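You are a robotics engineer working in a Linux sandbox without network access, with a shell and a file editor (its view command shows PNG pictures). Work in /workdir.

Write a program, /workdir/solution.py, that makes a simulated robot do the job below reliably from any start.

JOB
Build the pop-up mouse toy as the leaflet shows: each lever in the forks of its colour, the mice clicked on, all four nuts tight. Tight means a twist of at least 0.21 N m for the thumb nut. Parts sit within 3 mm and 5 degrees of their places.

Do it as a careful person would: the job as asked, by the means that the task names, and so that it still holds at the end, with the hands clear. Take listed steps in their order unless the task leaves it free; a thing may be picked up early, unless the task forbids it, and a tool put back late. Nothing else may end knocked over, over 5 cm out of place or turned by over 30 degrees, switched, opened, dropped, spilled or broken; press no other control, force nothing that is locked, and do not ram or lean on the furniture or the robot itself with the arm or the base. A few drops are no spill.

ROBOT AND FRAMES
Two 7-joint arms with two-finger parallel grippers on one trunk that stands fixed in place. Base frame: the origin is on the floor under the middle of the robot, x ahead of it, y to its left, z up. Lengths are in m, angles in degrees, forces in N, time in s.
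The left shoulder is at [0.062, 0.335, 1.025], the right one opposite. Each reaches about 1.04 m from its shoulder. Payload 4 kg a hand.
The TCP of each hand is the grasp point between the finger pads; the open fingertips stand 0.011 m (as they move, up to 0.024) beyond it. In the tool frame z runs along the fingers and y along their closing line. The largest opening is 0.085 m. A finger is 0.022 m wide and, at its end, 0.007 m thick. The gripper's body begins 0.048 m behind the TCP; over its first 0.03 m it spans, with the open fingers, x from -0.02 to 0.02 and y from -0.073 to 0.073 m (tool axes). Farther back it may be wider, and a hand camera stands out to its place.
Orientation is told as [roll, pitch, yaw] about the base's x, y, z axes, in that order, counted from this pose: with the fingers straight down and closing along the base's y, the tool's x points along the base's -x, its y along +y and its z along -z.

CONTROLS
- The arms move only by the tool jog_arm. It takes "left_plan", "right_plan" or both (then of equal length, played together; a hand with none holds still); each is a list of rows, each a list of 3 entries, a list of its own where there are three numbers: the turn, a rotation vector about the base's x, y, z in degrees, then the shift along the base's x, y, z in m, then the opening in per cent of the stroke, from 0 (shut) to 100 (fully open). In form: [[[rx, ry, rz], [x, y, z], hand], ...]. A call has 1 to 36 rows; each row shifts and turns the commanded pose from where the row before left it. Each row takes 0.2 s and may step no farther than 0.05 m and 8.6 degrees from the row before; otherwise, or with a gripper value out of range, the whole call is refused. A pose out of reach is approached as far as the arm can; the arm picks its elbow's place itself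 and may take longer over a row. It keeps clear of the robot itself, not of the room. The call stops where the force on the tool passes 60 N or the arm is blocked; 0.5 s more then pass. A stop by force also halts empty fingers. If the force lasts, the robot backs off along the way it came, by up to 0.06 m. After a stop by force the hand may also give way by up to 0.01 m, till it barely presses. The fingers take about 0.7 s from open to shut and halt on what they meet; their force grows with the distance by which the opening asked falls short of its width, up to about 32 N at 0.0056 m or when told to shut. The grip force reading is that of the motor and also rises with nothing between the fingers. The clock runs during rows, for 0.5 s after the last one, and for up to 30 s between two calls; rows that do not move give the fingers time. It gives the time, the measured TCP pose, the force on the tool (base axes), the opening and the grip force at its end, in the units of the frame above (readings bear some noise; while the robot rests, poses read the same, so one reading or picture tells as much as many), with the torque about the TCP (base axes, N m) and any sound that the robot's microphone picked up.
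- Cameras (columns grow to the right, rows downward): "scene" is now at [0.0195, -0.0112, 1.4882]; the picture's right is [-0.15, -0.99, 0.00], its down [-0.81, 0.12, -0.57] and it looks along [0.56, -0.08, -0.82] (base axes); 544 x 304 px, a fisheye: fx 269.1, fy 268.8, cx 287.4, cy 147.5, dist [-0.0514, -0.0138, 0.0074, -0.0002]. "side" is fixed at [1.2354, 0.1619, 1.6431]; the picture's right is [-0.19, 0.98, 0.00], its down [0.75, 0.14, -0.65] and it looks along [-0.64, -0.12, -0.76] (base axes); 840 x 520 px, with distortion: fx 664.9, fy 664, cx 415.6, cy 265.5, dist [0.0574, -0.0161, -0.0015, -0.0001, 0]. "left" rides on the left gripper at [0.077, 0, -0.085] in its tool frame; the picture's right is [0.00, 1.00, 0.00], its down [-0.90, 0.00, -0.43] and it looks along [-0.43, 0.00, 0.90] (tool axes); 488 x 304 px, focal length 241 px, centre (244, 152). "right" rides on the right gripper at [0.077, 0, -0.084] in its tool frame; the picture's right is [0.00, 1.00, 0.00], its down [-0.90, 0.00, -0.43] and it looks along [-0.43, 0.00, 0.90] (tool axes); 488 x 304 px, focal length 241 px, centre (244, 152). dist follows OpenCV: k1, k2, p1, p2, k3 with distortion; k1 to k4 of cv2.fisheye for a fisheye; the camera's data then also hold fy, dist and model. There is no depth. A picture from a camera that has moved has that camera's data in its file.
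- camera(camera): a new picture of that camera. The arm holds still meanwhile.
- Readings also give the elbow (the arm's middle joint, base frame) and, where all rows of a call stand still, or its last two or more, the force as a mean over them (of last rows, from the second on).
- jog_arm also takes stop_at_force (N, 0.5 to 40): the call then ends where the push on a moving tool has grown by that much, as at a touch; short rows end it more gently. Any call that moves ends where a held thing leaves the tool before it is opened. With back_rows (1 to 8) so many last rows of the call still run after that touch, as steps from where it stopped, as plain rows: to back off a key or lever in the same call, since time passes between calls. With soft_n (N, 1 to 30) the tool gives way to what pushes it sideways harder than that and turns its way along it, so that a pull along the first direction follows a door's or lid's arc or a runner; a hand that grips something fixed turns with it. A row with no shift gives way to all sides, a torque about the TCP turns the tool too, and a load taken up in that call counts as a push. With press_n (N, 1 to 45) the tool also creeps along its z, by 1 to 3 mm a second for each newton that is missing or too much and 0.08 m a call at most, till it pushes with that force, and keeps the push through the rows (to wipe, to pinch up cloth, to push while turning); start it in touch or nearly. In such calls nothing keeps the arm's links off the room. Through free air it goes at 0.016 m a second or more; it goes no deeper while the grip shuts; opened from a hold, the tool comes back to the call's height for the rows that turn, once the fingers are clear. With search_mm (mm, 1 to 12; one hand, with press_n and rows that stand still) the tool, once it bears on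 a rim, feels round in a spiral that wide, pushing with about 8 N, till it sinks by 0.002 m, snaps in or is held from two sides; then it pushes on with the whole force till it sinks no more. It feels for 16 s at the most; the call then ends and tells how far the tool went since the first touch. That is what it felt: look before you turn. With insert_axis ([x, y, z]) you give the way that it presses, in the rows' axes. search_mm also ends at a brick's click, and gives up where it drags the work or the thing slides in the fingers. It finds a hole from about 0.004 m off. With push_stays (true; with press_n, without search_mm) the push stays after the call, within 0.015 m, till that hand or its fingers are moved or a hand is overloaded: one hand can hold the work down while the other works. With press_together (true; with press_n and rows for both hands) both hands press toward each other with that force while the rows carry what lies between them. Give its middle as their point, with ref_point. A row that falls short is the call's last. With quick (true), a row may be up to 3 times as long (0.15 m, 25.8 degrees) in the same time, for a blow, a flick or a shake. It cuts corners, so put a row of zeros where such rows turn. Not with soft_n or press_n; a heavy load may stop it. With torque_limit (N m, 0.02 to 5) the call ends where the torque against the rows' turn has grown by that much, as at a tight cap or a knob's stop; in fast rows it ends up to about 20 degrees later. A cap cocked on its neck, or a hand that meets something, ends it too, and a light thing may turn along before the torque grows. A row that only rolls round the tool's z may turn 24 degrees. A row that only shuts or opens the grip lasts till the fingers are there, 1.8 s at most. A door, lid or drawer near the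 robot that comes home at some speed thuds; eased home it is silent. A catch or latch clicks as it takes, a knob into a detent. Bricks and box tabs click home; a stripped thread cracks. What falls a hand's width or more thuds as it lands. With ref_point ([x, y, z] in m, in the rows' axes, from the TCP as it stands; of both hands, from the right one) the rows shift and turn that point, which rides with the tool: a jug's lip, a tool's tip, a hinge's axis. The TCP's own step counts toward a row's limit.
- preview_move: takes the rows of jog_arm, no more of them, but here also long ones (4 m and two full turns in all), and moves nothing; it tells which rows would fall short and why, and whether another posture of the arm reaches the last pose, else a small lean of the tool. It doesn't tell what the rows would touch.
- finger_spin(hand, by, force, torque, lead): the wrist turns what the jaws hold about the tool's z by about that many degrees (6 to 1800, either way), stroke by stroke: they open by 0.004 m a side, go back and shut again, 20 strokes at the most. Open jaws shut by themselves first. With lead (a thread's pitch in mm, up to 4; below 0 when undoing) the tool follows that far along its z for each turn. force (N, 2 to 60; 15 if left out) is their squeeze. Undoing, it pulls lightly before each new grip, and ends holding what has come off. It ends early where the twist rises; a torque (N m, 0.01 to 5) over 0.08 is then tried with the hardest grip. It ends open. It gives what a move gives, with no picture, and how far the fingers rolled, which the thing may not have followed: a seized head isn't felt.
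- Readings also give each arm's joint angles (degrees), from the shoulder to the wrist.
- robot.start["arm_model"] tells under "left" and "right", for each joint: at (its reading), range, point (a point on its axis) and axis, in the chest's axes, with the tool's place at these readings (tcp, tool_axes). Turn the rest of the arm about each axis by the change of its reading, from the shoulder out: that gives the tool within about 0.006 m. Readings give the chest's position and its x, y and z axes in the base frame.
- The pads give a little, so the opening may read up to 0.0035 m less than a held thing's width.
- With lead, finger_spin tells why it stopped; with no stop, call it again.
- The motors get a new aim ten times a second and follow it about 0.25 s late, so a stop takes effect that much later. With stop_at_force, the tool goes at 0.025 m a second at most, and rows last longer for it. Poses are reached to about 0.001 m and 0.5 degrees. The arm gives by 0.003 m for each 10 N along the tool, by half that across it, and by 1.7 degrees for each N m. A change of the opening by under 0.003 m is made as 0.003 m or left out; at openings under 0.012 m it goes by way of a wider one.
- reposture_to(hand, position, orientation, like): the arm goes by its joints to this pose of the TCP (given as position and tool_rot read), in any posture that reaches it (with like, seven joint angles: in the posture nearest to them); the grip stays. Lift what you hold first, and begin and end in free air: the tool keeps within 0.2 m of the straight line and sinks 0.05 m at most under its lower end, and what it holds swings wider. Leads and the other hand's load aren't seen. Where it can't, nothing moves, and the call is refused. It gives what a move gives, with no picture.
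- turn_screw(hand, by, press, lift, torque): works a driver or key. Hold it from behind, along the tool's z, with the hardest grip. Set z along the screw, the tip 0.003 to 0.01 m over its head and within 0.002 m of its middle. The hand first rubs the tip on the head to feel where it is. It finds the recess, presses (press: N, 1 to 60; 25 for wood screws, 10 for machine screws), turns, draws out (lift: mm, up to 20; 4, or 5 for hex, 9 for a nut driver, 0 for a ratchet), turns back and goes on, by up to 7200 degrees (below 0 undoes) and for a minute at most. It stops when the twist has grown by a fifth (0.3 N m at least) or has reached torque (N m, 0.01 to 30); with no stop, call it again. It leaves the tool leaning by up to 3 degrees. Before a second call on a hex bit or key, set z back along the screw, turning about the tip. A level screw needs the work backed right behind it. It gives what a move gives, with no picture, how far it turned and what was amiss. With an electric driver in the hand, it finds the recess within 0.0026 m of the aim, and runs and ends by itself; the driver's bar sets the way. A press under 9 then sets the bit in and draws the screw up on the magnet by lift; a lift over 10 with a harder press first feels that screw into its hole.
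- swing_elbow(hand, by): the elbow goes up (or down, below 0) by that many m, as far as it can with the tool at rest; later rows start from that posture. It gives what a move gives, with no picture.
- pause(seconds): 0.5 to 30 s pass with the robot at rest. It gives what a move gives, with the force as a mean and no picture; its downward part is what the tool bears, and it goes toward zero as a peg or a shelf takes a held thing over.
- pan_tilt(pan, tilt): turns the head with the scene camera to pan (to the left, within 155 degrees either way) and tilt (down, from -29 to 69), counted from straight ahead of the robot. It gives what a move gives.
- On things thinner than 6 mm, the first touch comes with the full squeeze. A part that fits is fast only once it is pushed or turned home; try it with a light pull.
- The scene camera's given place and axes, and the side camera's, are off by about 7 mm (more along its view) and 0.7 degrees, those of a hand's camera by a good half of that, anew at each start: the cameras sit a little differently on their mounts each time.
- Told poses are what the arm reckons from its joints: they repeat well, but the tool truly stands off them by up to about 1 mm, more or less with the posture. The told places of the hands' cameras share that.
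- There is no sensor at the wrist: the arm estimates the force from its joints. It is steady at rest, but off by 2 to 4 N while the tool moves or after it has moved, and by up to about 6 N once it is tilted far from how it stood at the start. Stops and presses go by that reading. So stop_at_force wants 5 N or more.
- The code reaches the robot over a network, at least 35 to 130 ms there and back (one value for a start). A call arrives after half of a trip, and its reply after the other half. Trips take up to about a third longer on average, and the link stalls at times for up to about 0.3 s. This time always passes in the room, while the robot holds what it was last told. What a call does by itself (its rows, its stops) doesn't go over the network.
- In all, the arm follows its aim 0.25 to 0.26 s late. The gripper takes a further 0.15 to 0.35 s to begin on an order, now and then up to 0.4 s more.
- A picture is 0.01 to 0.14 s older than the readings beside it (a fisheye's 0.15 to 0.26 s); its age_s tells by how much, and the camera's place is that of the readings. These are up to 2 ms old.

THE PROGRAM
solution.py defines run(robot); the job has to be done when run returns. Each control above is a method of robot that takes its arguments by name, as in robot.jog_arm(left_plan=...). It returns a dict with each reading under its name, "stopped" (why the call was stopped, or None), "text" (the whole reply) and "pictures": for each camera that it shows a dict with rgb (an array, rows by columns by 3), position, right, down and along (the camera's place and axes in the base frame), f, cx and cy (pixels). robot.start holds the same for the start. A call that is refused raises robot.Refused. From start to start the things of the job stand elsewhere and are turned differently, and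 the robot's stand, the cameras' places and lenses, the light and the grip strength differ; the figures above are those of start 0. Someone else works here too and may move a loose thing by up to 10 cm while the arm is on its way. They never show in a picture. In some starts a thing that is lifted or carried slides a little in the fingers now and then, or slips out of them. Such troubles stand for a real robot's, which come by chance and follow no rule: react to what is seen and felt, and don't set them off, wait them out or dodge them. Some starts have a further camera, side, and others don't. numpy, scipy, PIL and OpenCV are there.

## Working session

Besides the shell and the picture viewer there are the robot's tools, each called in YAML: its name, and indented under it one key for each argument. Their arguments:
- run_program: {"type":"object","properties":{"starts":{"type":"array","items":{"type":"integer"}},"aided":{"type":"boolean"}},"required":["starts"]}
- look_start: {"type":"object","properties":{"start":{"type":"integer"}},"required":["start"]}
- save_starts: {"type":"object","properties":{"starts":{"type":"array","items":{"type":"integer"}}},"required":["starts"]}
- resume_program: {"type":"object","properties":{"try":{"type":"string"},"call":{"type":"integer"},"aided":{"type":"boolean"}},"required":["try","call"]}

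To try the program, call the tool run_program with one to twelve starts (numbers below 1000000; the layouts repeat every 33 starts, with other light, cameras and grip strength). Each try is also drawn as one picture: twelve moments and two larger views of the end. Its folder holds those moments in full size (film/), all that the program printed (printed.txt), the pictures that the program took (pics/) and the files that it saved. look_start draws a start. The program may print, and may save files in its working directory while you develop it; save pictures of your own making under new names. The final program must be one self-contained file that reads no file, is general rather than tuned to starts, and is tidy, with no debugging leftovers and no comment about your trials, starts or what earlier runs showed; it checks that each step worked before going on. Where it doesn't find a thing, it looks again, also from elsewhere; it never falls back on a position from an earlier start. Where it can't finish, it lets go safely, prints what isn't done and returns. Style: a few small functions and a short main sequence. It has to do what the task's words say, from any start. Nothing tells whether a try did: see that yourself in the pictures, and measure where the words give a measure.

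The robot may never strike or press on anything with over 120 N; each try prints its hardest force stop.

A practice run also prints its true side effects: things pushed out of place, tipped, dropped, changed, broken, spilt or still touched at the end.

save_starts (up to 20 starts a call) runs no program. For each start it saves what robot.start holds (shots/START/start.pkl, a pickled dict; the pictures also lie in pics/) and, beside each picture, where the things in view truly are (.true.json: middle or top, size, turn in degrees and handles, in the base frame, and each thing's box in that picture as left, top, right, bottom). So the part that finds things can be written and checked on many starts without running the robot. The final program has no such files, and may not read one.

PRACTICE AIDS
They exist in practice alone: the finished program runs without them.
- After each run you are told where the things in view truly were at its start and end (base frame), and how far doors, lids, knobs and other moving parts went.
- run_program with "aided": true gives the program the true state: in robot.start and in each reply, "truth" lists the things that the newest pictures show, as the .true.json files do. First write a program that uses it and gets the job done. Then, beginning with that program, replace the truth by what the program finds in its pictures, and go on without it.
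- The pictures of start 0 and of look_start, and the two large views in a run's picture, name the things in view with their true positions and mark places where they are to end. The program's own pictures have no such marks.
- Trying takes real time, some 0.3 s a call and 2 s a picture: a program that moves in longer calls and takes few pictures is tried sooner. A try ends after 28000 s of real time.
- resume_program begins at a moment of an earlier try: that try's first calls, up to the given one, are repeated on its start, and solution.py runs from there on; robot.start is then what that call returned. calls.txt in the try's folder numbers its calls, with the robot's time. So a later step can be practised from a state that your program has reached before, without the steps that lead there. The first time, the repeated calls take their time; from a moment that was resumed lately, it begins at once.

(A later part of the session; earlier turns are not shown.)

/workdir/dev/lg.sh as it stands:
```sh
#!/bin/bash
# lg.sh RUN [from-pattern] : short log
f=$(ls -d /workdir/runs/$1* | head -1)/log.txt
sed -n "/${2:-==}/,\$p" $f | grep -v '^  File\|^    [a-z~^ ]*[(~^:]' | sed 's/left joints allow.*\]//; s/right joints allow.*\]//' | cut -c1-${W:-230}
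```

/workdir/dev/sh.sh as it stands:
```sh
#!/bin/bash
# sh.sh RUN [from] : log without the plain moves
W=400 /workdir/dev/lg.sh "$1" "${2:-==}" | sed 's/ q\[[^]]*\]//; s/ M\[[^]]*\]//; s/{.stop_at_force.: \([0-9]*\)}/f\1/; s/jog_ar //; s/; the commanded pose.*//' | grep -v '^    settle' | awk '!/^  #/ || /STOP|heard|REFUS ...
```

View /workdir/runs/030_start206/film.png

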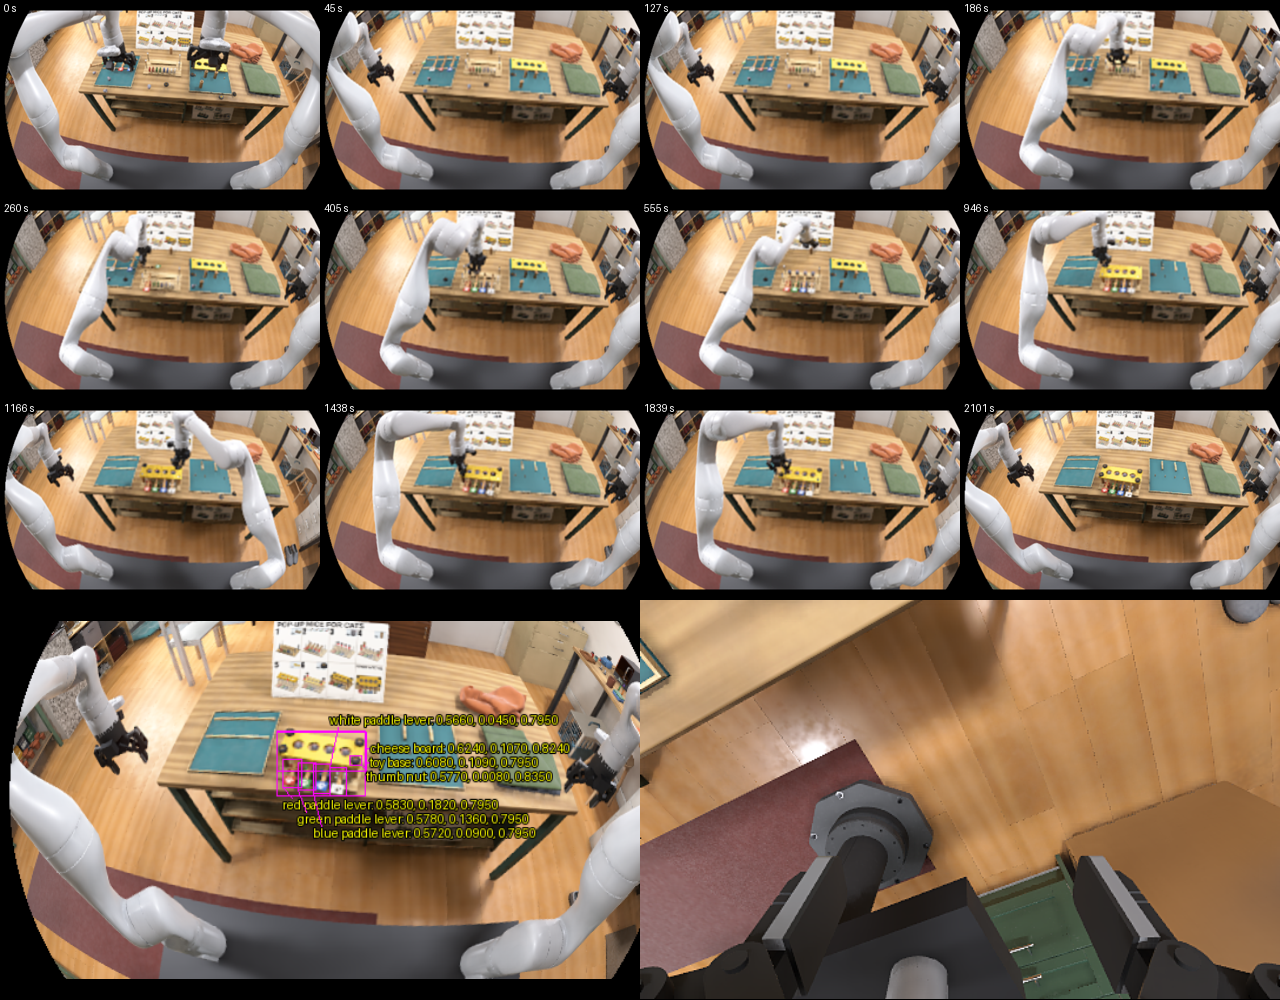

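```bash
cd /workdir/dev; export OMP_NUM_THREADS=1 OPENBLAS_NUM_THREADS=1; A=1 W=200 ./sh.sh 030_start205 | awk '/#405 /,/#411 /';  W=200 ./sh.sh 030_start205 | awk '/state at call 454/,/#477 /'; echo; A=1 W=200 ./sh.sh 030_start204 | awk '/#292 /,/#316 /'; echo; A=1 W=200 ./sh.sh 030_start203 | awk '/#186 /,/#201 /'
```

```text
  #405 t931 l 17  p[399.6 560.4 999.7] r[-0.1 0.0 -154.8] F[-1.7 0.7 -0.1] g85.1  
  #406 t936 r 19  p[530.7 -187.7 830.8] r[-0.8 -1.8 -85.2] F[-0.5 0.8 -1.1] g85.1  
see_part nut [522.0 -177.1 770.0 94.0 43.5 92.6] d[-9.0 11.4 8.4][47.1 84.8 41.5] 
see_around 0.1s spacer tray d[-0.4 1.1 1.5][0.0 -0.1 0.1]
plan 0.9s nut right w15 pick [522.9 -177.1 788.2 -177.1 0.0 89.8] lean 3 put [572.0 -225.0 788.7 -177.1 0.0 -0.2] lean 3 final False
plan 0.9s nut right w15 pick [522.9 -177.1 788.2 -177.1 0.0 89.8] lean 3 put [572.0 -225.0 788.7 -177.1 0.0 -0.2] lean 3 final False
- grip
  #408 t939 r 4  p[523.4 -176.8 831.2] r[-3.0 0.1 -90.1] F[-0.5 1.2 0.0] g29.7  
  #409 t940 r 1  p[524.1 -177.4 813.2] r[-3.0 0.1 -90.2] F[-0.1 0.8 -0.4] g29.7  
  #410 t942 r 8 f7 p[524.1 -176.9 794.1] r[-2.9 0.1 -90.1] F[-0.6 0.3 0.1] g29.7 STOP row 8 (right hand) touch 
over None [1.2 0.2 5.9]
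!! grip: Mishap the fingers met something beside the nut
!! build: Mishap the fingers met something beside the nut
- clear_hands
  #411 t944 r 3  p[523.1 -177.2 794.2] r[-2.9 0.1 -90.1] F[-0.6 0.5 -1.2] g35.7  
== make_room (state at call 454, t1001)
== rear right nut (state at call 454, t1001)
- approach
plan 2.4s nut right w29 pick [530.9 -189.2 786.2 -177.8 1.7 -10.7] lean 3 put [564.0 -216.0 789.0 180.0 0.0 15.0] lean 0 final False
see_part nut [532.9 -187.9 762.6 -0.0 -0.1 36.5] d[2.5 0.2 2.8][-2.4 -1.4 2.3] 
see_around 0.1s spacer tray d[4.1 0.8 1.1][0.7 -0.3 0.1]
plan 2.9s nut right w29 pick [532.8 -187.9 789.0 -180.0 -0.1 -8.5] lean 0 put [568.0 -216.0 789.0 180.0 0.0 45.0] lean 0 final False
- grip
- set_down
- let_go
- approach
plan 0.6s nut right w29 pick [568.0 -216.0 782.2 180.0 0.0 45.0] lean 0 put [656.1 -94.4 854.6 -179.7 0.1 14.2] lean 0 final True
see_part nut [568.7 -215.4 762.6 -0.1 -0.0 134.6] d[0.7 0.6 -0.0][0.0 -0.1 44.6] 
see_around 0.1s spacer tray d[-0.5 -0.8 -0.4][-0.7 0.1 -0.0]
plan 0.5s nut right w29 pick [568.7 -215.4 782.2 -180.0 -0.1 44.6] lean 0 put [656.1 -94.4 854.6 -179.7 0.1 14.2] lean 0 final True
- grip
- line_up
see_held [656.7 -94.0 871.3 0.0 -0.1 104.6] d[0.3 0.0 -1.2][0.0 -0.1 0.1] score 0.73 
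see_base [637.0 19.3 749.7 0.1 0.1 -15.6] d[1.1 -0.5 -0.3][-0.2 -0.1 0.2] 
see_stud d[0.7 0.7 -0.0][0.0 0.0 0.0]
- lower
  #476 t1057 r 15 f6 p[658.1 -94.2 863.2] r[-0.1 -0.2 -165.5] F[0.4 1.0 -0.2] g28.1 STOP row 12 (right hand) touch 
over nut [0.2 -0.4 7.4]
- screw_home
  #477 t1121 finger r  {'by': 1800, 'lead': np.float64(1.25), 'torque': 0.36} p[655.4 -94.5 861.2] r[-0.4 -0.5 24.2] F[-0.7 0.2 -1.1] g42.1  fingers rolled: 890.0 | strokes: 6

  #292 t551 l 8  p[655.0 357.7 836.2] r[0.0 24.5 -155.4] F[0.0 -0.7 2.2] g85.2  
see_part mouse [668.5 363.6 767.9 -101.4 13.4 112.5] d[-0.1 -0.3 -0.1][68.5 30.4 14.1] 
see_around 0.0s lever tray d[0.6 0.1 -0.2][0.1 0.0 0.0]
plan 0.4s mouse left w22 pick [654.8 357.2 785.0 180.0 -26.1 25.2] lean 26 put [616.0 403.3 778.9 180.0 50.0 90.0] lean 50 final True
- grip
  #294 t554 l 4  p[655.0 356.5 835.8] r[0.2 25.9 -154.8] F[-0.6 -0.1 1.5] g36.7  
  #295 t555 l 2  p[654.9 357.0 809.5] r[0.2 25.9 -154.8] F[-1.6 -0.9 2.1] g36.7  
  #296 t558 l 8 f7 p[655.1 357.3 784.9] r[0.2 25.9 -154.8] F[-0.8 -1.1 0.9] g36.7  
  #297 t559 l 3  p[655.2 357.2 784.9] r[0.2 25.9 -154.8] F[-1.0 -1.2 0.9] g21.1  
- set_down
  #298 t564 l 18  p[616.0 403.6 811.3] r[0.1 -49.8 -90.3] F[-0.6 1.1 -0.3] g21.1  
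  #299 t567 l 12 f6 p[615.8 403.2 781.5] r[0.0 -49.9 -89.8] F[0.2 1.1 0.9] g21.1  
- let_go
  #300 t568 l 3  p[615.8 403.2 781.5] r[0.0 -49.9 -89.8] F[0.3 0.9 0.9] g36.0  
  #301 t570 l 4  p[615.3 412.9 811.5] r[0.0 -49.8 -89.8] F[-0.2 0.8 1.2] g36.0  
- approach
plan 0.2s mouse left w22 pick [616.0 391.5 782.1 180.0 -10.0 -90.0] lean 10 put [652.7 -68.1 827.5 179.8 -9.9 -10.3] lean 10 final True
  #302 t576 l 28  p[616.0 391.2 832.0] r[-0.1 10.0 89.8] F[-0.4 -0.4 0.3] g85.2  
see_part mouse [620.1 394.9 755.0 0.0 -0.0 -167.3] d[4.1 6.9 0.0][-0.0 0.0 -77.3] 
see_around 0.0s lever tray d[-0.7 -0.9 0.4][-0.5 0.2 -0.1]
plan 0.3s mouse left w22 pick [622.9 396.9 782.1 180.0 10.0 35.2] lean 10 put [652.7 -69.5 827.5 -179.9 9.8 -167.8] lean 10 final True
  #304 t582 l 20  p[622.1 397.1 831.6] r[0.0 -10.2 -144.9] F[1.4 1.3 1.0] g85.2  
see_part mouse [619.4 394.0 755.0 0.1 0.0 -166.8] d[-0.6 -1.0 -0.0][-0.0 -0.1 0.5] 
see_around 0.0s lever tray d[0.1 0.7 -0.7][0.4 0.0 0.0]
plan 0.2s mouse left w22 pick [622.2 396.0 782.1 179.9 10.0 35.7] lean 10 put [652.7 -69.5 827.5 -179.9 9.8 -167.8] lean 10 final True
- grip
  #306 t586 l 4  p[622.3 396.2 831.8] r[0.0 -10.2 -144.2] F[1.1 1.0 1.2] g36.4  
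  #307 t587 l 2  p[622.0 395.9 807.0] r[0.1 -10.1 -144.2] F[-0.5 0.2 1.3] g36.4  
  #308 t589 l 8 f7 p[622.5 396.0 782.5] r[0.1 -10.1 -144.2] F[-0.2 0.5 0.9] g36.4  
  #309 t591 l 3  p[622.4 396.0 782.5] r[0.1 -10.1 -144.2] F[-0.1 0.5 1.2] g21.6  
- line_up
  #310 t598 l 30  p[652.7 -69.9 887.3] r[-0.2 -9.9 12.3] F[-0.3 0.9 1.2] g21.6  
!! see_held: Mishap the mouse sits askew in the fingers
!! line_up: Mishap the mouse sits askew in the fingers
!! build: Mishap the mouse sits askew in the fingers
- clear_hands
- set_down
  #312 t605 l 30  p[622.3 396.1 812.0] r[-0.1 -9.7 -144.5] F[-0.5 0.9 -0.3] g21.6  
  #313 t608 l 12 f6 p[622.2 395.9 782.5] r[0.0 -9.7 -144.6] F[0.4 -0.1 1.6] g21.6  
- let_go
  #314 t609 l 3  p[622.3 396.4 782.7] r[0.2 -9.9 -144.2] F[0.5 0.1 1.2] g36.0  
  #315 t611 l 4  p[624.3 397.6 818.1] r[0.2 -9.9 -144.2] F[0.9 0.9 0.7] g36.0  
  #316 t612 l 3  p[624.3 397.6 818.0] r[0.2 -9.9 -144.2] F[1.0 0.9 0.7] g42.0  

  #186 t351 l 1  p[655.0 24.3 855.8] r[0.1 0.0 -112.7] F[1.0 0.0 1.1] g0.0  
  #187 t352 l 1  p[655.0 24.4 855.6] r[0.2 -0.1 -112.7] F[0.1 0.0 3.9] g0.0  
  #188 t353 l 1  p[655.1 24.5 855.5] r[0.1 -0.3 -112.8] F[0.7 -0.3 6.0] g0.0  
  #189 t354 l 1  p[655.2 24.3 855.4] r[-0.1 -0.1 -112.8] F[-0.4 0.6 8.9] g0.0  
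  #190 t354 l 1  p[655.3 24.3 855.4] r[0.0 0.0 -112.5] F[-0.1 0.1 11.1] g0.0  
  #191 t355 l 1  p[655.4 24.4 855.3] r[0.1 0.1 -112.4] F[0.2 -0.2 13.2] g0.0  
  #192 t356 l 1  p[655.0 24.5 854.7] r[0.3 0.3 -112.9] F[0.7 0.3 14.5] g0.0  
  #193 t356 l 1  p[654.5 24.4 852.6] r[0.0 -0.2 -112.6] F[0.2 -0.1 15.3] g0.0  heard: snap
  #194 t358 l 3  p[654.6 24.8 852.4] r[-0.1 -0.2 -112.6] F[0.5 -0.5 1.3] g0.0  
over None [-0.5 0.6 0.2]
  #195 t359 l 2  p[654.4 24.1 855.1] r[-0.1 -0.2 -112.6] F[0.3 0.4 -1.5] g0.0  
  #196 t360 l 3  p[654.4 24.1 855.1] r[-0.1 -0.2 -112.6] F[0.3 0.3 -1.2] g29.9  
  #197 t361 l 2  p[654.2 24.7 865.2] r[-0.1 -0.2 -112.6] F[0.1 0.3 -0.1] g29.9  
  #198 t362 l 4  p[654.2 24.1 880.6] r[0.0 -0.2 -112.6] F[0.4 -0.7 -0.2] g84.8  
see_base [632.0 -43.4 749.2 0.4 0.0 -0.7] d[0.0 0.6 -0.2][0.1 0.1 -0.0] 
see_part mouse [654.9 24.9 800.6 1.4 -1.6 -1.6] d[-0.2 0.6 -0.1][1.1 -1.6 -1.2] 
misfit mouse on the red lever [0.0 -0.1 -0.0 1.0 -1.7 -0.9] across 0.4 up -0.0 turn 2.3 fast True 
inspect mouse on the red lever True
== mouse on the green lever (state at call 199, t362)
- approach
plan 0.2s mouse left w22 pick [521.1 297.0 782.4 179.6 -0.2 44.7] lean 0 put [654.3 -21.7 826.8 -179.6 -0.4 43.7] lean 1 final True
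  #200 t366 l 11  p[521.1 297.7 832.2] r[0.4 0.3 -135.2] F[1.5 -0.6 -0.7] g84.8  
!! see_part: Mishap the mouse is not where it was
!! approach: Mishap the mouse is not where it was
!! build: Mishap the mouse is not where it was
- clear_hands
  #202 t369 l 3  p[521.3 297.5 832.4] r[0.4 0.3 -135.2] F[1.3 -0.5 -0.7] g84.8  
  #203 t369 l 1  p[521.5 297.1 871.9] r[0.4 0.3 -135.3] F[0.1 -0.7 -1.8] g84.8  
  #204 t373 repost l   p[399.3 560.3 999.7] r[0.2 -0.1 -155.0] F[1.2 -1.3 0.0] g84.8  
  #205 t374 r 3  p[400.2 -559.8 1000.0] r[0.0 -0.2 155.4] F[0.3 0.3 -0.1] g42.1  
  #206 t375 r 1  p[400.2 -559.8 1000.0] r[0.0 -0.2 155.4] F[0.3 0.2 -0.1] g42.1  
  #207 t377 repost r   p[399.8 -559.5 1000.2] r[-0.2 0.0 155.0] F[0.2 -0.1 -0.2] g42.1  
== survey
  #208 t380 l 16  p[680.5 149.4 970.5] r[-0.3 25.1 179.8] F[-0.2 -0.2 -3.0] g84.8  
  #210 t383 l 8  p[680.3 349.9 969.6] r[-0.1 25.2 -179.9] F[0.0 -3.3 -3.0] g84.8  
  #212 t385 l 8  p[680.5 550.1 970.0] r[-0.1 25.2 -179.9] F[-2.0 -2.0 -2.5] g84.8  
  #214 t387 l 7  p[520.1 549.7 970.1] r[-0.1 25.0 180.0] F[2.0 -0.2 -3.7] g84.8  
  #216 t389 l 8  p[520.3 349.6 970.0] r[-0.1 25.0 180.0] F[0.2 -0.4 -3.0] g84.8  
  #218 t391 l 8  p[519.6 150.0 970.5] r[-0.1 25.0 -180.0] F[-0.2 -1.7 -4.1] g84.8  
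  #220 t393 l 7  p[360.5 150.5 970.4] r[0.1 24.9 -180.0] F[1.4 -2.3 -2.7] g84.8  
  #222 t396 l 8  p[359.8 350.4 969.6] r[0.0 24.8 -180.0] F[1.9 -1.6 -2.5] g84.8  
  #224 t398 l 8  p[359.9 549.6 970.2] r[0.0 24.8 -180.0] F[-0.2 -1.8 -1.9] g84.8  
  #226 t400 l 8  p[399.9 560.1 999.5] r[0.2 0.2 -154.9] F[0.4 -0.9 -1.3] g84.8  
  #227 t406 r 18  p[679.9 -50.3 970.0] r[0.3 24.9 179.8] F[-0.7 -0.2 0.0] g85.3  
  #229 t408 r 8  p[680.4 -250.7 969.8] r[0.2 24.9 -179.7] F[-0.8 -0.1 -0.9] g85.3  
  #231 t410 r 8  p[679.9 -450.1 970.3] r[0.2 24.9 -179.8] F[-1.2 -0.8 -0.5] g85.3  
  #233 t412 r 7  p[519.6 -449.7 969.9] r[0.2 24.9 -179.8] F[-1.3 0.3 -1.5] g85.3  
  #235 t414 r 8  p[520.0 -250.0 970.2] r[-0.3 24.9 179.5] F[-2.2 0.2 1.0] g85.3  
  #237 t416 r 8  p[520.2 -49.8 969.3] r[-0.2 25.4 180.0] F[-0.8 -0.1 0.2] g85.3  
  #239 t418 r 7  p[360.1 -50.7 969.9] r[0.1 25.0 -179.8] F[-1.3 0.7 1.3] g85.3  
  #241 t420 r 8  p[360.2 -250.3 969.7] r[0.0 25.0 -179.8] F[-2.8 -0.7 -0.1] g85.3  
  #243 t423 r 8  p[359.7 -450.4 969.9] r[0.0 25.0 179.8] F[-0.7 0.0 -0.2] g85.3  
  #245 t425 r 8  p[399.7 -559.6 1000.1] r[0.0 0.1 154.8] F[-0.2 0.0 1.0] g85.3  
survey 15s leaflet 0.75 [841.7 30.7 754.7 -0.1 -0.0 -5.6]; lever tray 0.84 [611.4 264.9 749.6 0.3 -0.2 -0.1]; spacer tray 0.70 [610.0 -344.7 748.7 0.3 -0.0 -0.1]; base 0.00 [632.3 -43.7 750.0 0.3 0.1 
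== make_room (state at call 245, t425)
== mouse on the green lever (state at call 245, t425)
- approach
plan 0.2s mouse left w22 pick [520.5 209.0 782.7 179.9 -0.6 21.6] lean 1 put [654.6 -21.9 827.5 -179.5 -0.2 21.2] lean 1 final True
  #246 t440 l 1  p[399.8 560.2 999.6] r[0.2 0.2 -154.9] F[0.3 -0.4 0.0] g84.8  
  #247 t447 repost l   p[400.2 559.9 999.9] r[-0.2 0.0 -155.1] F[1.7 -0.5 0.1] g84.8  
  #248 t450 l 13  p[520.1 208.9 832.6] r[0.1 0.4 -158.2] F[1.8 0.6 0.6] g84.8  
see_part mouse [519.5 208.6 755.0 -0.0 -0.1 -1.2] d[-1.2 -0.5 -1.2][-0.1 0.5 -0.3] 
see_around 0.0s lever tray d[-0.3 -0.3 0.0][-0.0 0.0 -0.0]
plan 0.2s mouse left w22 pick [519.5 208.6 781.5 180.0 -0.1 21.3] lean 0 put [654.6 -21.9 827.5 -179.5 -0.2 21.2] lean 1 final True
- grip
  #250 t453 l 4  p[519.4 208.1 833.0] r[0.1 0.4 -158.7] F[1.7 0.3 0.4] g36.4  
  #251 t454 l 2  p[518.8 208.9 806.3] r[0.0 0.0 -158.7] F[0.4 -0.5 -0.5] g36.4  
  #252 t456 l 8 f7 p[519.7 208.9 781.8] r[0.0 0.0 -158.7] F[0.0 -0.7 0.3] g36.4  
  #253 t458 l 3  p[519.7 208.9 781.9] r[0.0 0.0 -158.7] F[0.2 -0.5 0.6] g21.6  
- line_up
  #254 t461 l 14  p[654.7 -21.9 887.2] r[-0.1 0.3 -158.6] F[0.0 -0.3 -1.9] g21.6  
see_held [654.5 -22.2 861.1 0.2 -0.4 -0.5] d[-0.3 -0.4 0.4][0.0 -0.1 0.6] score 0.62 
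see_base [632.7 -44.1 750.0 0.2 -0.2 -0.7] d[0.4 -0.4 0.0][-0.1 -0.3 -0.0] 
see_mounted green lever [0.0 0.1 -0.0 0.0 0.0 -0.4] 
  #256 t463 l 4  p[655.1 -21.3 848.8] r[0.0 0.3 -159.2] F[-0.4 0.9 -0.7] g21.6  
see_held [655.2 -21.5 822.7 0.2 -0.5 -1.2] d[0.2 0.1 -0.0][0.0 -0.1 -0.1] score 0.54 
see_base [632.6 -44.1 749.8 0.1 -0.2 -0.6] d[-0.1 -0.1 -0.2][-0.1 -0.0 0.0] 
see_mounted green lever [0.0 0.2 0.0 -0.0 0.0 -0.6] 
- lower
  #258 t465 l 2  p[654.7 -21.8 841.8] r[-0.2 -0.1 -159.2] F[-0.1 0.8 -1.1] g21.6  
  #259 t467 l 12 f6 p[655.0 -22.0 835.3] r[-0.2 -0.2 -159.2] F[0.4 -0.5 1.1] g21.6 STOP row 8 (left hand) touch 
over mouse [0.2 -0.2 8.3]
- click_home
  #260 t468 l 2  p[654.8 -22.0 835.4] r[-0.1 0.3 -159.7] F[0.3 -0.5 0.9] g21.6  
  #261 t469 l 1  p[654.9 -22.1 835.4] r[0.0 0.3 -159.1] F[-0.2 -0.4 3.2] g21.6  
  #262 t470 l 1  p[655.1 -22.0 835.3] r[0.0 -0.1 -159.1] F[-0.6 -1.1 4.9] g21.6  
  #263 t470 l 1  p[655.1 -22.0 834.5] r[0.1 0.0 -159.1] F[0.1 -0.5 6.3] g21.6  
  #264 t471 l 1  p[654.9 -21.8 833.6] r[0.1 0.1 -159.1] F[-0.8 -0.1 8.6] g21.6  
  #265 t472 l 1  p[654.9 -21.9 833.3] r[-0.1 0.1 -159.6] F[0.3 0.1 9.5] g21.6  
  #266 t472 l 1  p[654.8 -21.9 832.8] r[-0.1 0.1 -159.6] F[-0.4 1.0 11.7] g21.6  
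  #267 t473 l 1  p[654.8 -21.9 832.0] r[0.2 0.2 -159.2] F[-1.1 0.7 12.9] g21.6  
  #268 t474 l 1  p[655.2 -22.0 831.5] r[0.2 0.3 -159.2] F[-1.4 0.5 14.7] g21.6  
  #269 t475 l 1  p[655.1 -21.7 830.6] r[0.4 0.4 -159.2] F[-0.4 -0.2 15.7] g21.6  
  #270 t476 l 1  p[655.0 -22.1 827.6] r[-0.2 -0.3 -159.6] F[0.1 -1.1 14.1] g21.6  
  #271 t476 l 1  p[654.9 -21.9 823.8] r[0.0 -0.1 -159.0] F[2.5 -1.1 10.7] g21.6  heard: snap
  #272 t477 l 3  p[654.6 -21.7 824.0] r[-0.1 -0.1 -159.0] F[0.1 0.3 -0.6] g21.6  
- let_go
  #273 t479 l 3  p[654.6 -21.7 823.9] r[-0.1 -0.1 -159.0] F[0.3 0.1 -1.6] g35.9  
  #274 t480 l 4  p[654.7 -21.6 859.5] r[0.0 -0.1 -159.0] F[1.8 -0.2 -2.2] g35.9  
  #275 t482 l 4  p[654.4 -21.7 874.2] r[0.1 0.0 -159.0] F[0.6 1.0 -2.6] g85.3  
see_base [632.5 -44.0 749.9 0.2 -0.2 -0.6] d[-0.1 0.1 0.1][0.0 0.0 0.0] 
see_part mouse [654.2 -21.5 801.0 0.5 -0.8 -1.8] d[-0.5 0.5 0.1][0.4 -0.6 -0.6] 
misfit mouse on the green lever [-0.4 -0.1 -0.1 0.4 -0.6 -1.2] across 0.6 up -0.1 turn 0.9 fast True 
inspect mouse on the green lever True
== mouse on the blue lever (state at call 276, t482)
- approach
plan 0.5s mouse left w22 pick [440.5 312.6 774.5 180.0 44.3 -50.0] lean 44 put [516.0 346.0 781.5 -180.0 -30.0 -90.0] lean 30 final True
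  #277 t487 l 15  p[440.1 312.7 824.0] r[-0.1 -44.4 130.1] F[1.9 -1.1 -0.2] g84.8  
see_part mouse [429.1 325.0 763.4 130.0 68.8 77.3] d[0.5 -1.9 2.1][-1.0 7.7 0.6] 
see_around 0.0s lever tray d[-2.0 3.9 -2.8][-0.0 0.0 -0.2]
plan 0.5s mouse left w22 pick [440.4 311.1 777.8 180.0 38.5 -50.7] lean 38 put [560.0 247.1 780.4 180.0 -40.0 90.0] lean 40 final True
- grip
  #279 t490 l 4  p[440.6 310.7 824.9] r[0.2 -38.4 129.3] F[1.1 0.2 -1.9] g36.4  
  #280 t491 l 2  p[440.9 311.4 802.5] r[0.2 -38.4 129.3] F[0.3 0.5 -0.7] g36.4  
  #281 t493 l 8 f7 p[440.4 311.9 777.4] r[0.2 -38.5 129.3] F[0.1 0.2 -0.1] g36.4  
  #282 t495 l 3  p[440.7 310.8 777.6] r[0.2 -38.5 129.3] F[0.0 -0.3 -0.1] g21.3  
- set_down
  #283 t500 l 23  p[560.1 247.6 810.4] r[-0.2 40.0 -90.4] F[0.5 -0.3 -3.1] g21.3  
  #284 t503 l 12 f6 p[559.9 247.1 782.0] r[-0.2 40.0 -89.9] F[-1.6 1.0 -0.9] g21.3 STOP row 12 (left hand) touch 
  #285 t504 l 2  p[560.1 247.2 783.0] r[-0.2 40.0 -89.9] F[-2.1 0.9 -1.4] g21.3  
- let_go
  #286 t506 l 3  p[560.1 247.2 783.0] r[-0.2 40.0 -89.9] F[-2.0 1.1 -1.3] g36.4  
  #287 t507 l 4  p[560.6 239.4 815.0] r[-0.2 40.0 -89.8] F[0.4 -0.1 -1.8] g36.4  
- approach
plan 0.2s mouse left w22 pick [557.5 257.5 782.1 180.0 -10.0 45.0] lean 10 put [651.6 -64.9 827.9 -179.6 -10.1 -45.8] lean 10 final True
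  #288 t510 l 12  p[557.7 257.7 832.1] r[0.1 10.0 -135.1] F[-1.0 -0.6 -2.0] g85.3  
see_part mouse [560.7 254.6 755.0 0.0 -0.0 103.2] d[0.7 -5.4 0.0][0.0 0.0 13.2] 
see_around 0.0s lever tray d[1.9 -3.5 2.8][0.0 -0.2 0.2]
plan 0.2s mouse left w22 pick [558.8 251.7 782.1 -180.0 -10.0 58.2] lean 10 put [651.6 -64.9 827.9 -179.6 -10.1 -45.8] lean 10 final True
< truncated lines 215-475 >
....2 0.1]
  #444 t775 r 1  p[614.2 -146.3 822.1] r[-0.1 0.4 -150.8] F[-0.2 0.2 -0.4] g20.0  
over spacer [-0.1 0.2 0.1]
- let_go
  #445 t777 r 3  p[614.2 -146.3 822.1] r[-0.1 0.4 -150.8] F[-0.2 0.3 -0.9] g34.1  
  #446 t778 r 4  p[614.3 -146.7 857.1] r[-0.1 0.4 -150.8] F[-0.6 0.0 -1.5] g34.1  
  #447 t779 r 4  p[613.9 -146.5 872.3] r[-0.1 0.5 -150.8] F[-1.1 1.3 -1.2] g85.3  
see_base [633.2 -42.9 750.0 0.3 0.0 -0.9] d[0.3 0.0 0.3][-0.0 -0.0 0.0] 
see_part spacer [613.6 -146.2 791.4 -0.1 0.5 -29.1] d[0.4 0.6 0.2][-0.1 0.5 1.8] 
misfit front right spacer [0.0 0.6 -0.1 -0.4 0.4 -28.2] across 0.6 up -0.1 turn 0.5 fast False 
inspect front right spacer True
== cheese board (state at call 448, t779)
- approach
plan 0.0s board right w33 pick [653.3 -367.8 791.7 179.4 -0.4 89.9] lean 1 put [617.3 -66.1 841.1 -180.0 -0.3 89.1] lean 0 final True
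  #449 t783 r 11  p[653.4 -367.6 841.5] r[0.8 0.5 -90.0] F[-1.1 -0.6 -1.2] g85.3  
see_part board [684.8 -344.7 770.7 -0.2 -0.2 179.9] d[-0.3 0.0 -0.4][-0.2 0.8 -0.0] 
see_around 0.1s spacer tray d[-0.5 0.5 0.1][0.0 -0.0 0.0]
plan 0.0s board right w33 pick [653.3 -367.7 791.9 -179.8 -0.2 89.9] lean 0 put [617.3 -66.1 841.1 -180.0 -0.3 89.1] lean 0 final True
- grip
  #451 t785 r 4  p[653.1 -367.8 841.6] r[-0.4 0.2 -90.1] F[-0.3 0.3 -1.1] g47.3  
  #452 t786 r 2  p[653.3 -367.7 816.4] r[-0.1 0.2 -90.1] F[-0.2 -0.1 -0.4] g47.3  
  #453 t788 r 8 f7 p[653.0 -367.6 792.1] r[-0.1 0.2 -90.1] F[-1.4 -0.3 -0.8] g47.3  
  #454 t789 r 3  p[652.8 -367.6 792.2] r[-0.1 0.2 -90.0] F[-1.4 -0.1 -0.2] g33.3  
- line_up
  #455 t794 r 19  p[616.8 -66.0 882.8] r[0.1 0.5 -91.1] F[-0.4 -0.4 -1.5] g33.3  
see_held [648.9 -43.2 861.2 -0.6 0.1 178.8] d[0.1 0.2 -0.7][0.1 -0.0 -0.1] score 0.85 
see_base [632.7 -42.8 749.9 0.4 -0.2 -0.9] d[-0.5 0.1 -0.1][0.1 -0.2 -0.1] 
- lower
  #457 t796 r 4  p[616.7 -66.6 866.4] r[0.1 0.5 -91.1] F[0.3 0.5 -0.9] g33.3  
  #458 t800 r 20 f6 p[616.7 -66.3 841.5] r[0.1 0.1 -90.8] F[-0.2 -0.2 -1.9] g33.3  
over board [0.2 0.0 -0.1]
- slide_home
  #459 t801 r 1  p[616.6 -66.3 841.6] r[0.1 0.1 -90.8] F[-0.3 -0.2 -1.9] g33.3  
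over board [0.1 0.0 -0.0]
- let_go
  #460 t803 r 3  p[616.6 -66.3 841.7] r[0.1 0.1 -90.8] F[-0.5 -0.2 -0.9] g38.7  
  #461 t804 r 4  p[617.2 -66.4 877.0] r[0.1 0.1 -90.7] F[-0.6 -1.0 -0.3] g38.7  
  #462 t805 r 4  p[617.3 -66.2 891.2] r[0.2 -0.3 -90.7] F[-0.4 -0.1 -1.0] g85.3  
see_base [632.5 -42.8 749.9 0.5 0.0 -0.9] d[-0.2 0.1 0.0][0.1 0.2 0.1] 
see_part board [648.2 -43.3 819.8 -0.2 -0.6 179.2] d[-0.3 0.3 -0.2][-0.1 0.7 0.1] 
misfit cheese board [-0.4 0.3 -0.1 0.3 -0.5 -179.9] across 0.5 up -0.1 turn 0.6 fast False 
inspect cheese board True
== rear left nut (state at call 463, t805)
- approach
plan 0.6s nut right w29 pick [761.4 -87.6 778.2 -178.1 -8.9 19.6] lean 9 put [479.1 92.7 777.4 180.0 -10.0 75.0] lean 10 final False
  #464 t811 r 12  p[761.0 -87.7 828.2] r[-2.0 8.9 -160.3] F[-0.1 0.1 -1.4] g85.3  
see_part nut [764.3 -86.0 757.6 -0.1 -0.0 79.4] d[0.3 0.0 -0.7][-0.7 -2.2 44.5] 
see_around 0.0s
plan 0.7s nut right w29 pick [761.1 -87.1 777.4 180.0 -10.1 19.4] lean 10 put [478.3 93.1 777.4 180.0 -10.0 60.0] lean 10 final False
- grip
  #466 t814 r 4  p[761.0 -87.0 828.4] r[0.0 9.9 -160.5] F[0.0 -0.9 -0.6] g43.2  
  #467 t815 r 2  p[761.2 -87.0 802.2] r[0.0 9.9 -160.5] F[1.0 0.4 0.6] g43.2  
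  #468 t817 r 8 f7 p[760.5 -87.1 777.2] r[0.0 9.8 -160.5] F[-0.1 0.2 -1.0] g43.2  
  #469 t819 r 3  p[761.7 -87.0 778.0] r[0.1 10.3 -160.5] F[-1.0 -0.7 1.0] g28.9  
- set_down
  #470 t824 r 21  p[478.2 93.3 807.7] r[-0.1 9.8 -120.0] F[0.4 -0.4 -0.7] g28.9  
  #471 t827 r 12 f6 p[478.4 93.4 778.3] r[-0.1 9.9 -120.0] F[-0.6 -0.8 0.4] g28.9  
- let_go
  #472 t828 r 3  p[478.2 93.1 777.9] r[-0.1 9.9 -120.0] F[-0.3 -0.4 -0.3] g42.9  
  #473 t830 r 4  p[477.5 91.0 812.6] r[-0.1 9.9 -120.0] F[-1.4 -0.4 -1.2] g42.9  
- approach
plan 0.4s nut left w29 pick [480.0 96.0 777.2 180.0 0.0 15.0] lean 0 put [684.1 59.6 855.9 -179.5 -0.1 14.1] lean 0 final True
  #474 t835 r 21  p[399.2 -560.2 999.1] r[0.1 0.0 155.0] F[0.3 -0.2 -1.7] g42.9  
  #475 t839 l 16  p[479.4 96.1 827.3] r[-0.2 -0.1 -164.8] F[-0.7 0.7 -0.6] g85.3  
see_part nut [480.2 95.6 757.6 0.0 -0.1 -15.0] d[0.2 -0.4 -0.0][0.1 -0.0 -135.0] 
see_around 0.0s lever tray d[-0.6 -1.2 -1.7][0.1 0.1 -0.1]
plan 0.4s nut left w29 pick [480.2 95.6 777.2 180.0 -0.1 15.0] lean 0 put [684.1 59.6 855.9 -179.5 -0.1 14.1] lean 0 final True
- grip
  #477 t842 l 4  p[480.3 95.5 827.3] r[-0.1 0.2 -165.2] F[-1.0 1.5 -0.9] g43.2  
  #478 t843 l 2  p[480.7 95.8 802.5] r[-0.1 0.2 -165.2] F[1.2 1.9 1.8] g43.2  
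  #479 t845 l 8 f7 p[480.5 95.4 776.8] r[0.3 0.0 -164.8] F[0.4 -0.5 1.0] g43.2  
  #480 t847 l 3  p[480.0 95.7 776.8] r[0.2 0.0 -164.9] F[0.4 -0.5 0.8] g28.1  
- line_up
  #481 t850 l 13  p[684.0 60.0 894.2] r[-0.4 0.0 -165.9] F[0.7 0.8 -2.0] g28.1  
see_held [684.4 60.0 874.9 2.5 -3.6 -16.0] d[0.4 -0.1 0.3][1.1 -4.3 -0.1] score 0.75 
see_base [633.8 -43.1 749.5 0.1 -0.6 -0.8] d[1.3 -0.3 -0.4][-0.4 -0.7 0.1] 
see_stud d[0.4 -0.1 -0.0][0.0 0.0 0.0]
- lower
  #483 t852 l 4  p[685.7 60.2 871.9] r[0.2 -3.6 -165.8] F[1.0 0.1 -2.3] g28.1  
  #484 t855 l 15 f6 p[686.0 60.2 862.4] r[0.2 -3.7 -165.8] F[1.3 -0.1 -0.3] g28.1 STOP row 12 (left hand) touch 
over nut [0.4 -0.1 7.4]
- screw_home
  #485 t921 finger l  {'by': 1800, 'lead': np.float64(1.25), 'torque': 0.36} p[685.3 60.6 857.3] r[-1.3 3.6 -6.3] F[1.9 0.4 -2.0] g43.2  fingers rolled: 920.0 | strokes: 6
over nut [-0.3 0.3 2.3]
  #486 t981 finger l  {'by': 1800, 'lead': np.float64(1.25), 'torque': 0.36} p[684.1 61.4 855.1] r[-0.6 3.7 -6.3] F[2.2 0.5 -0.7] g42.1  fingers rolled: 720.0 | strokes: 5
over nut [-1.5 1.1 0.1]
  #487 t983 l 2  p[683.9 61.6 856.6] r[-0.7 3.7 -6.3] F[2.9 -0.1 -1.0] g28.1  
  #488 t1037 finger l  {'by': 1800, 'lead': np.float64(1.25), 'torque': 0.36} p[684.1 61.8 853.5] r[2.6 2.4 57.5] F[0.5 2.1 -1.0] g42.1 STOP the twist at the wrist rose to the torque asked for fingers
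over nut [-1.5 1.5 -1.5]
  #489 t1038 l 3  p[684.2 61.8 853.6] r[2.5 2.4 57.5] F[0.5 1.8 -1.1] g42.1  
  #490 t1040 l 4  p[683.6 61.5 888.3] r[2.6 2.4 57.5] F[3.2 0.3 0.0] g42.1  
  #491 t1041 l 4  p[683.9 61.7 903.3] r[2.5 2.4 57.5] F[2.2 0.8 0.3] g85.3  
see_base [630.8 -40.4 750.2 -0.2 -0.2 -1.2] d[-1.5 1.3 0.7][-0.3 0.5 -0.4] 
see_part nut [683.2 62.5 835.3 1.0 -0.3 -166.2] d[0.4 1.0 -0.4][-1.1 0.6 -15.4] 
misfit rear left nut [0.5 -0.3 -0.2 0.8 -0.5 -165.0] across 0.6 up -0.2 turn 0.9 fast True 
inspect rear left nut True
== rear right nut (state at call 492, t1041)
- approach
plan 0.5s nut right w29 pick [476.0 -177.7 777.4 179.6 -1.3 -59.5] lean 1 put [678.2 -145.1 855.8 179.7 -0.1 28.8] lean 0 final True
  #493 t1048 l 22  p[400.3 560.2 1000.3] r[0.2 -0.1 -154.9] F[1.1 -0.6 -1.4] g85.3  
  #494 t1052 r 14  p[475.5 -177.6 826.9] r[0.5 1.2 120.5] F[-1.1 0.6 -0.6] g85.3  
see_part nut [475.9 -179.2 757.6 0.1 -0.1 -89.7] d[-0.2 -1.0 -0.1][1.2 -0.9 -90.2] 
see_around 0.2s spacer tray d[-0.1 -1.4 -0.7][-0.2 0.0 -0.0] nut d[0.2 -1.6 1.1][-0.2 -0.4 -0.2]
plan 0.4s nut right w29 pick [475.9 -179.1 777.2 180.0 -0.1 -59.7] lean 0 put [678.2 -145.1 855.8 179.7 -0.1 28.8] lean 0 final True
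- grip
  #496 t1055 r 4  p[475.5 -178.3 827.4] r[-0.2 0.1 120.5] F[-0.9 0.3 0.0] g42.9  
  #497 t1056 r 2  p[475.9 -179.2 802.3] r[-0.1 0.1 120.0] F[-0.8 0.5 -0.2] g42.9  
  #498 t1058 r 8 f7 p[475.7 -179.3 776.8] r[-0.1 0.1 120.0] F[-0.1 -0.7 -1.1] g42.9  
  #499 t1060 r 3  p[475.6 -179.1 776.7] r[-0.1 0.1 120.4] F[-0.1 0.0 -1.0] g28.1  
- line_up
  #500 t1064 r 16  p[677.7 -144.8 893.8] r[0.3 0.1 -151.4] F[-1.3 0.8 -1.0] g28.1  
see_held [678.3 -144.8 874.5 1.9 -3.9 -1.7] d[0.5 0.1 0.3][2.0 -3.7 -0.2] score 0.73 
see_base [631.5 -39.4 750.3 0.3 -0.2 -1.2] d[0.7 1.0 0.1][0.5 -0.0 0.0] 
see_stud d[0.1 -0.2 -0.0][0.0 0.0 0.0]
- lower
  #502 t1066 r 5  p[679.4 -144.6 870.9] r[0.2 -3.7 -151.0] F[-0.6 0.9 -0.5] g28.1  
  #503 t1069 r 15 f6 p[680.0 -144.8 862.2] r[0.0 -4.1 -151.0] F[1.0 0.2 -0.1] g28.1 STOP row 12 (right hand) touch 
over nut [0.3 -0.2 7.5]
- screw_home
  #504 t1134 finger r  {'by': 1800, 'lead': np.float64(1.25), 'torque': 0.36} p[680.5 -146.3 857.1] r[0.4 4.2 29.0] F[0.0 -0.1 -1.3] g43.2  fingers rolled: 900.0 | strokes: 6
over nut [0.8 -1.7 2.4]
  #505 t1207 finger r  {'by': 1800, 'lead': np.float64(1.25), 'torque': 0.36} p[679.4 -147.4 853.7] r[0.5 4.2 28.8] F[-0.8 0.5 -1.3] g42.1  fingers rolled: 900.0 | strokes: 6
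over nut [-0.3 -2.8 -1.0]
  #506 t1209 r 2  p[678.9 -147.7 857.0] r[0.4 3.8 28.8] F[-1.3 0.0 -1.9] g28.1  
  #507 t1258 finger r  {'by': 1800, 'lead': np.float64(1.25), 'torque': 0.36} p[678.6 -147.6 855.1] r[0.8 -3.8 -171.0] F[-0.1 1.4 -0.8] g42.4 STOP the twist at the wrist rose to the torque asked for f
over nut [-1.1 -3.0 0.4]
  #508 t1259 r 3  p[678.7 -147.6 855.3] r[0.8 -3.8 -171.0] F[-0.2 1.4 -0.8] g42.4  
  #509 t1260 r 4  p[678.4 -147.7 890.3] r[0.8 -3.7 -171.0] F[-0.6 1.1 -1.5] g42.4  
  #510 t1262 r 4  p[678.7 -147.7 905.3] r[0.8 -3.6 -171.0] F[-2.0 1.8 -1.8] g84.8  
see_base [630.4 -42.0 750.2 0.1 -0.2 -1.7] d[0.3 0.3 -0.1][-0.2 0.0 -0.5] 
see_part nut [677.5 -147.8 835.6 1.0 -1.0 -19.9] d[-0.1 0.0 0.2][0.4 -1.0 -3.7] 
misfit rear right nut [0.5 -0.2 -0.1 0.9 -0.8 -18.2] across 0.5 up -0.1 turn 1.2 fast True 
inspect rear right nut True
== front left nut (state at call 511, t1262)
- approach
plan 0.5s nut right w29 pick [467.9 -138.5 778.0 179.5 0.6 11.5] lean 1 put [615.2 62.3 855.3 180.0 -0.2 28.3] lean 0 final True
  #512 t1266 r 9  p[467.3 -138.6 827.4] r[0.7 -0.7 -168.9] F[-0.8 0.6 0.3] g84.8  
see_part nut [468.0 -137.6 757.6 0.0 0.1 -138.9] d[0.3 1.1 -0.8][-0.2 -1.0 -135.4] 
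see_around 0.0s
plan 0.5s nut right w29 pick [468.0 -137.6 777.2 -180.0 -0.1 11.1] lean 0 put [615.2 62.3 855.3 180.0 -0.2 28.3] lean 0 final True
- grip
  #514 t1269 r 4  p[468.3 -137.6 828.0] r[-0.1 -0.2 -168.9] F[-0.4 0.1 0.1] g42.9  
  #515 t1270 r 2  p[468.0 -137.7 801.8] r[0.0 0.2 -168.9] F[-0.9 0.4 -1.0] g42.9  
  #516 t1272 r 8 f7 p[468.1 -137.6 777.0] r[0.0 0.2 -168.9] F[-0.5 0.8 -0.2] g42.9  
  #517 t1273 r 3  p[467.9 -137.7 777.5] r[0.1 0.2 -168.9] F[-0.4 1.1 -0.4] g28.1  
- line_up
  #518 t1277 r 14  p[614.9 62.6 894.0] r[0.0 0.3 -151.7] F[0.1 0.6 -1.2] g28.1  
see_held [615.0 62.9 873.7 0.2 0.4 -121.8] d[-0.0 0.2 -0.7][0.1 -0.2 -0.1] score 0.72 
see_base [630.2 -42.0 749.1 0.2 -0.2 -1.8] d[-0.2 0.0 -1.1][0.1 0.0 -0.1] 
see_stud d[0.2 -0.2 -0.0][0.0 0.0 0.0]
- lower
  #520 t1279 r 4  p[615.6 61.9 871.1] r[-0.2 -0.1 -151.7] F[0.3 0.5 -0.4] g28.1  
  #521 t1282 r 15 f6 p[615.9 62.1 862.7] r[-0.1 -0.1 -151.8] F[0.4 -0.6 -0.1] g28.1 STOP row 12 (right hand) touch 
over nut [0.4 0.3 7.6]
- screw_home
  #522 t1346 finger r  {'by': 1800, 'lead': np.float64(1.25), 'torque': 0.36} p[614.8 62.1 859.9] r[0.0 0.3 47.7] F[0.1 0.6 0.0] g42.4  fingers rolled: 880.0 | strokes: 6
over nut [-0.7 0.3 4.8]
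  #523 t1418 finger r  {'by': 1800, 'lead': np.float64(1.25), 'torque': 0.36} p[614.8 61.9 858.4] r[0.5 -0.3 46.9] F[0.0 -0.1 -0.7] g42.4  fingers rolled: 900.0 | strokes: 6
over nut [-0.7 0.1 3.3]
  #524 t1468 finger r  {'by': 1800, 'lead': np.float64(1.25), 'torque': 0.36} p[614.8 62.0 857.7] r[-0.4 0.2 -171.4] F[-1.9 0.3 -0.1] g42.4 STOP the twist at the wrist rose to the torque asked for fin
over nut [-0.7 0.2 2.6]
  #525 t1469 r 3  p[614.8 62.0 857.7] r[-0.4 0.2 -171.4] F[-1.9 0.3 -0.1] g42.4  
  #526 t1470 r 4  p[614.6 61.9 892.7] r[-0.4 0.2 -171.4] F[-1.2 0.2 -0.5] g42.4  
  #527 t1471 r 4  p[614.7 62.1 907.5] r[-0.5 0.2 -171.4] F[0.5 0.4 -0.6] g84.8  
see_base [629.9 -41.7 749.3 0.2 -0.2 -1.6] d[0.5 0.6 0.3][0.0 -0.1 0.2] 
see_part nut [615.1 62.3 835.0 0.2 1.5 -138.3] d[0.7 0.4 0.2][0.7 -1.0 -1.5] 
misfit front left nut [0.6 -0.1 -0.1 0.2 1.2 -136.6] across 0.6 up -0.1 turn 1.2 fast True 
inspect front left nut True
== front right nut (state at call 528, t1471)
- approach
plan 0.8s nut right w29 pick [547.5 -310.9 781.4 -179.7 -1.1 15.8] lean 1 put [608.5 -145.5 854.0 -179.9 -0.3 28.4] lean 0 final True
  #529 t1477 r 13  p[547.9 -311.6 831.6] r[-0.3 1.2 -163.9] F[-0.2 0.2 0.0] g84.8  
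see_part nut [548.2 -310.7 762.6 0.1 0.1 -119.1] d[0.3 -0.1 0.8][1.7 1.0 -179.8] 
see_around 0.1s spacer tray d[0.2 0.4 0.8][0.3 -0.3 -0.2]
plan 0.8s nut right w29 pick [548.1 -310.7 782.2 -180.0 -0.1 15.9] lean 0 put [608.5 -145.5 854.0 -179.9 -0.3 28.4] lean 0 final True
- grip
  #531 t1480 r 4  p[548.2 -310.9 831.8] r[0.0 0.1 -163.9] F[-0.9 -0.8 0.2] g43.2  
  #532 t1481 r 2  p[548.4 -310.8 806.7] r[0.0 0.1 -163.8] F[-0.4 -0.4 0.2] g43.2  
  #533 t1483 r 8 f7 p[547.7 -310.2 782.1] r[0.0 0.1 -164.4] F[-1.6 0.1 0.1] g43.2  
  #534 t1485 r 3  p[547.6 -310.1 782.1] r[0.0 0.1 -164.4] F[-1.6 0.2 0.2] g28.1  
- line_up
  #535 t1488 r 11  p[608.8 -144.9 892.1] r[-0.1 0.1 -151.5] F[0.0 0.8 -0.7] g28.1  
see_held [608.9 -144.8 871.9 0.1 0.3 -106.4] d[0.1 0.1 -0.6][0.1 -0.2 0.1] score 0.72 
see_base [630.3 -41.6 749.9 0.3 -0.2 -1.6] d[0.5 0.1 0.6][0.1 -0.0 0.1] 
see_stud d[-0.1 -0.3 -0.0][0.0 0.0 0.0]
- lower
  #537 t1490 r 4  p[608.4 -146.4 871.8] r[-0.1 0.1 -151.4] F[-0.7 0.7 -0.4] g28.1  
  #538 t1493 r 15 f6 p[608.7 -146.2 862.4] r[-0.1 0.1 -151.4] F[0.2 -0.4 -0.3] g28.1 STOP row 12 (right hand) touch 
over nut [-0.1 -0.2 7.4]
- screw_home
  #539 t1557 finger r  {'by': 1800, 'lead': np.float64(1.25), 'torque': 0.36} p[608.5 -145.3 860.6] r[-0.8 -0.5 8.0] F[-0.6 0.5 -0.4] g42.4  fingers rolled: 920.0 | strokes: 6
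over nut [-0.3 0.7 5.6]
  #540 t1616 finger r  {'by': 1800, 'lead': np.float64(1.25), 'torque': 0.36} p[608.2 -145.9 859.4] r[-0.8 -0.2 7.6] F[-0.1 0.0 0.2] g42.4  fingers rolled: 720.0 | strokes: 5
over nut [-0.6 0.1 4.4]
  #541 t1670 finger r  {'by': 1800, 'lead': np.float64(1.25), 'torque': 0.36} p[608.4 -146.0 857.7] r[-0.1 0.9 67.9] F[1.1 0.2 0.1] g42.4 STOP the twist at the wrist rose to the torque asked for finge
over nut [-0.4 -0.0 2.7]
  #542 t1671 r 3  p[608.4 -146.0 857.7] r[-0.1 0.9 67.9] F[1.0 0.1 0.1] g42.4  
  #543 t1672 r 4  p[608.4 -145.7 893.0] r[-0.2 0.9 67.9] F[0.1 1.6 -0.2] g42.4  
  #544 t1674 r 4  p[608.3 -145.5 907.8] r[-0.2 0.9 67.9] F[-0.7 1.3 0.6] g85.3  
see_base [629.1 -42.8 749.2 -0.1 -0.2 -1.9] d[-0.8 -1.1 -0.6][-0.4 0.1 -0.3] 
see_part nut [607.8 -146.3 834.8 -0.2 0.8 102.4] d[-0.9 -0.7 0.0][-0.9 -0.2 -16.1] 
misfit front right nut [0.4 -0.3 -0.1 -0.0 0.6 104.3] across 0.5 up -0.1 turn 0.6 fast True 
inspect front right nut True
- clear_hands
  #546 t1676 r 3  p[608.2 -145.5 907.7] r[-0.2 0.9 67.9] F[-0.7 1.3 0.6] g85.3  
  #547 t1677 r 1  p[608.2 -145.5 907.8] r[-0.2 0.9 67.9] F[-0.7 1.3 0.6] g85.3  
  #548 t1685 repost r   p[399.9 -560.2 999.6] r[0.0 0.1 154.7] F[0.1 0.9 -0.5] g85.3  
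  #549 t1686 l 3  p[400.4 559.9 1000.3] r[0.2 -0.1 -154.9] F[0.7 -1.5 -2.6] g85.3  
  #550 t1687 l 1  p[400.4 559.9 1000.3] r[0.2 -0.1 -154.9] F[0.8 -1.3 -2.5] g85.3  
  #551 t1689 repost l   p[400.0 560.5 1000.1] r[0.1 -0.1 -154.9] F[0.9 -0.6 -2.2] g85.3  
END t1689 calls 551 pics 105 cpu 142
```

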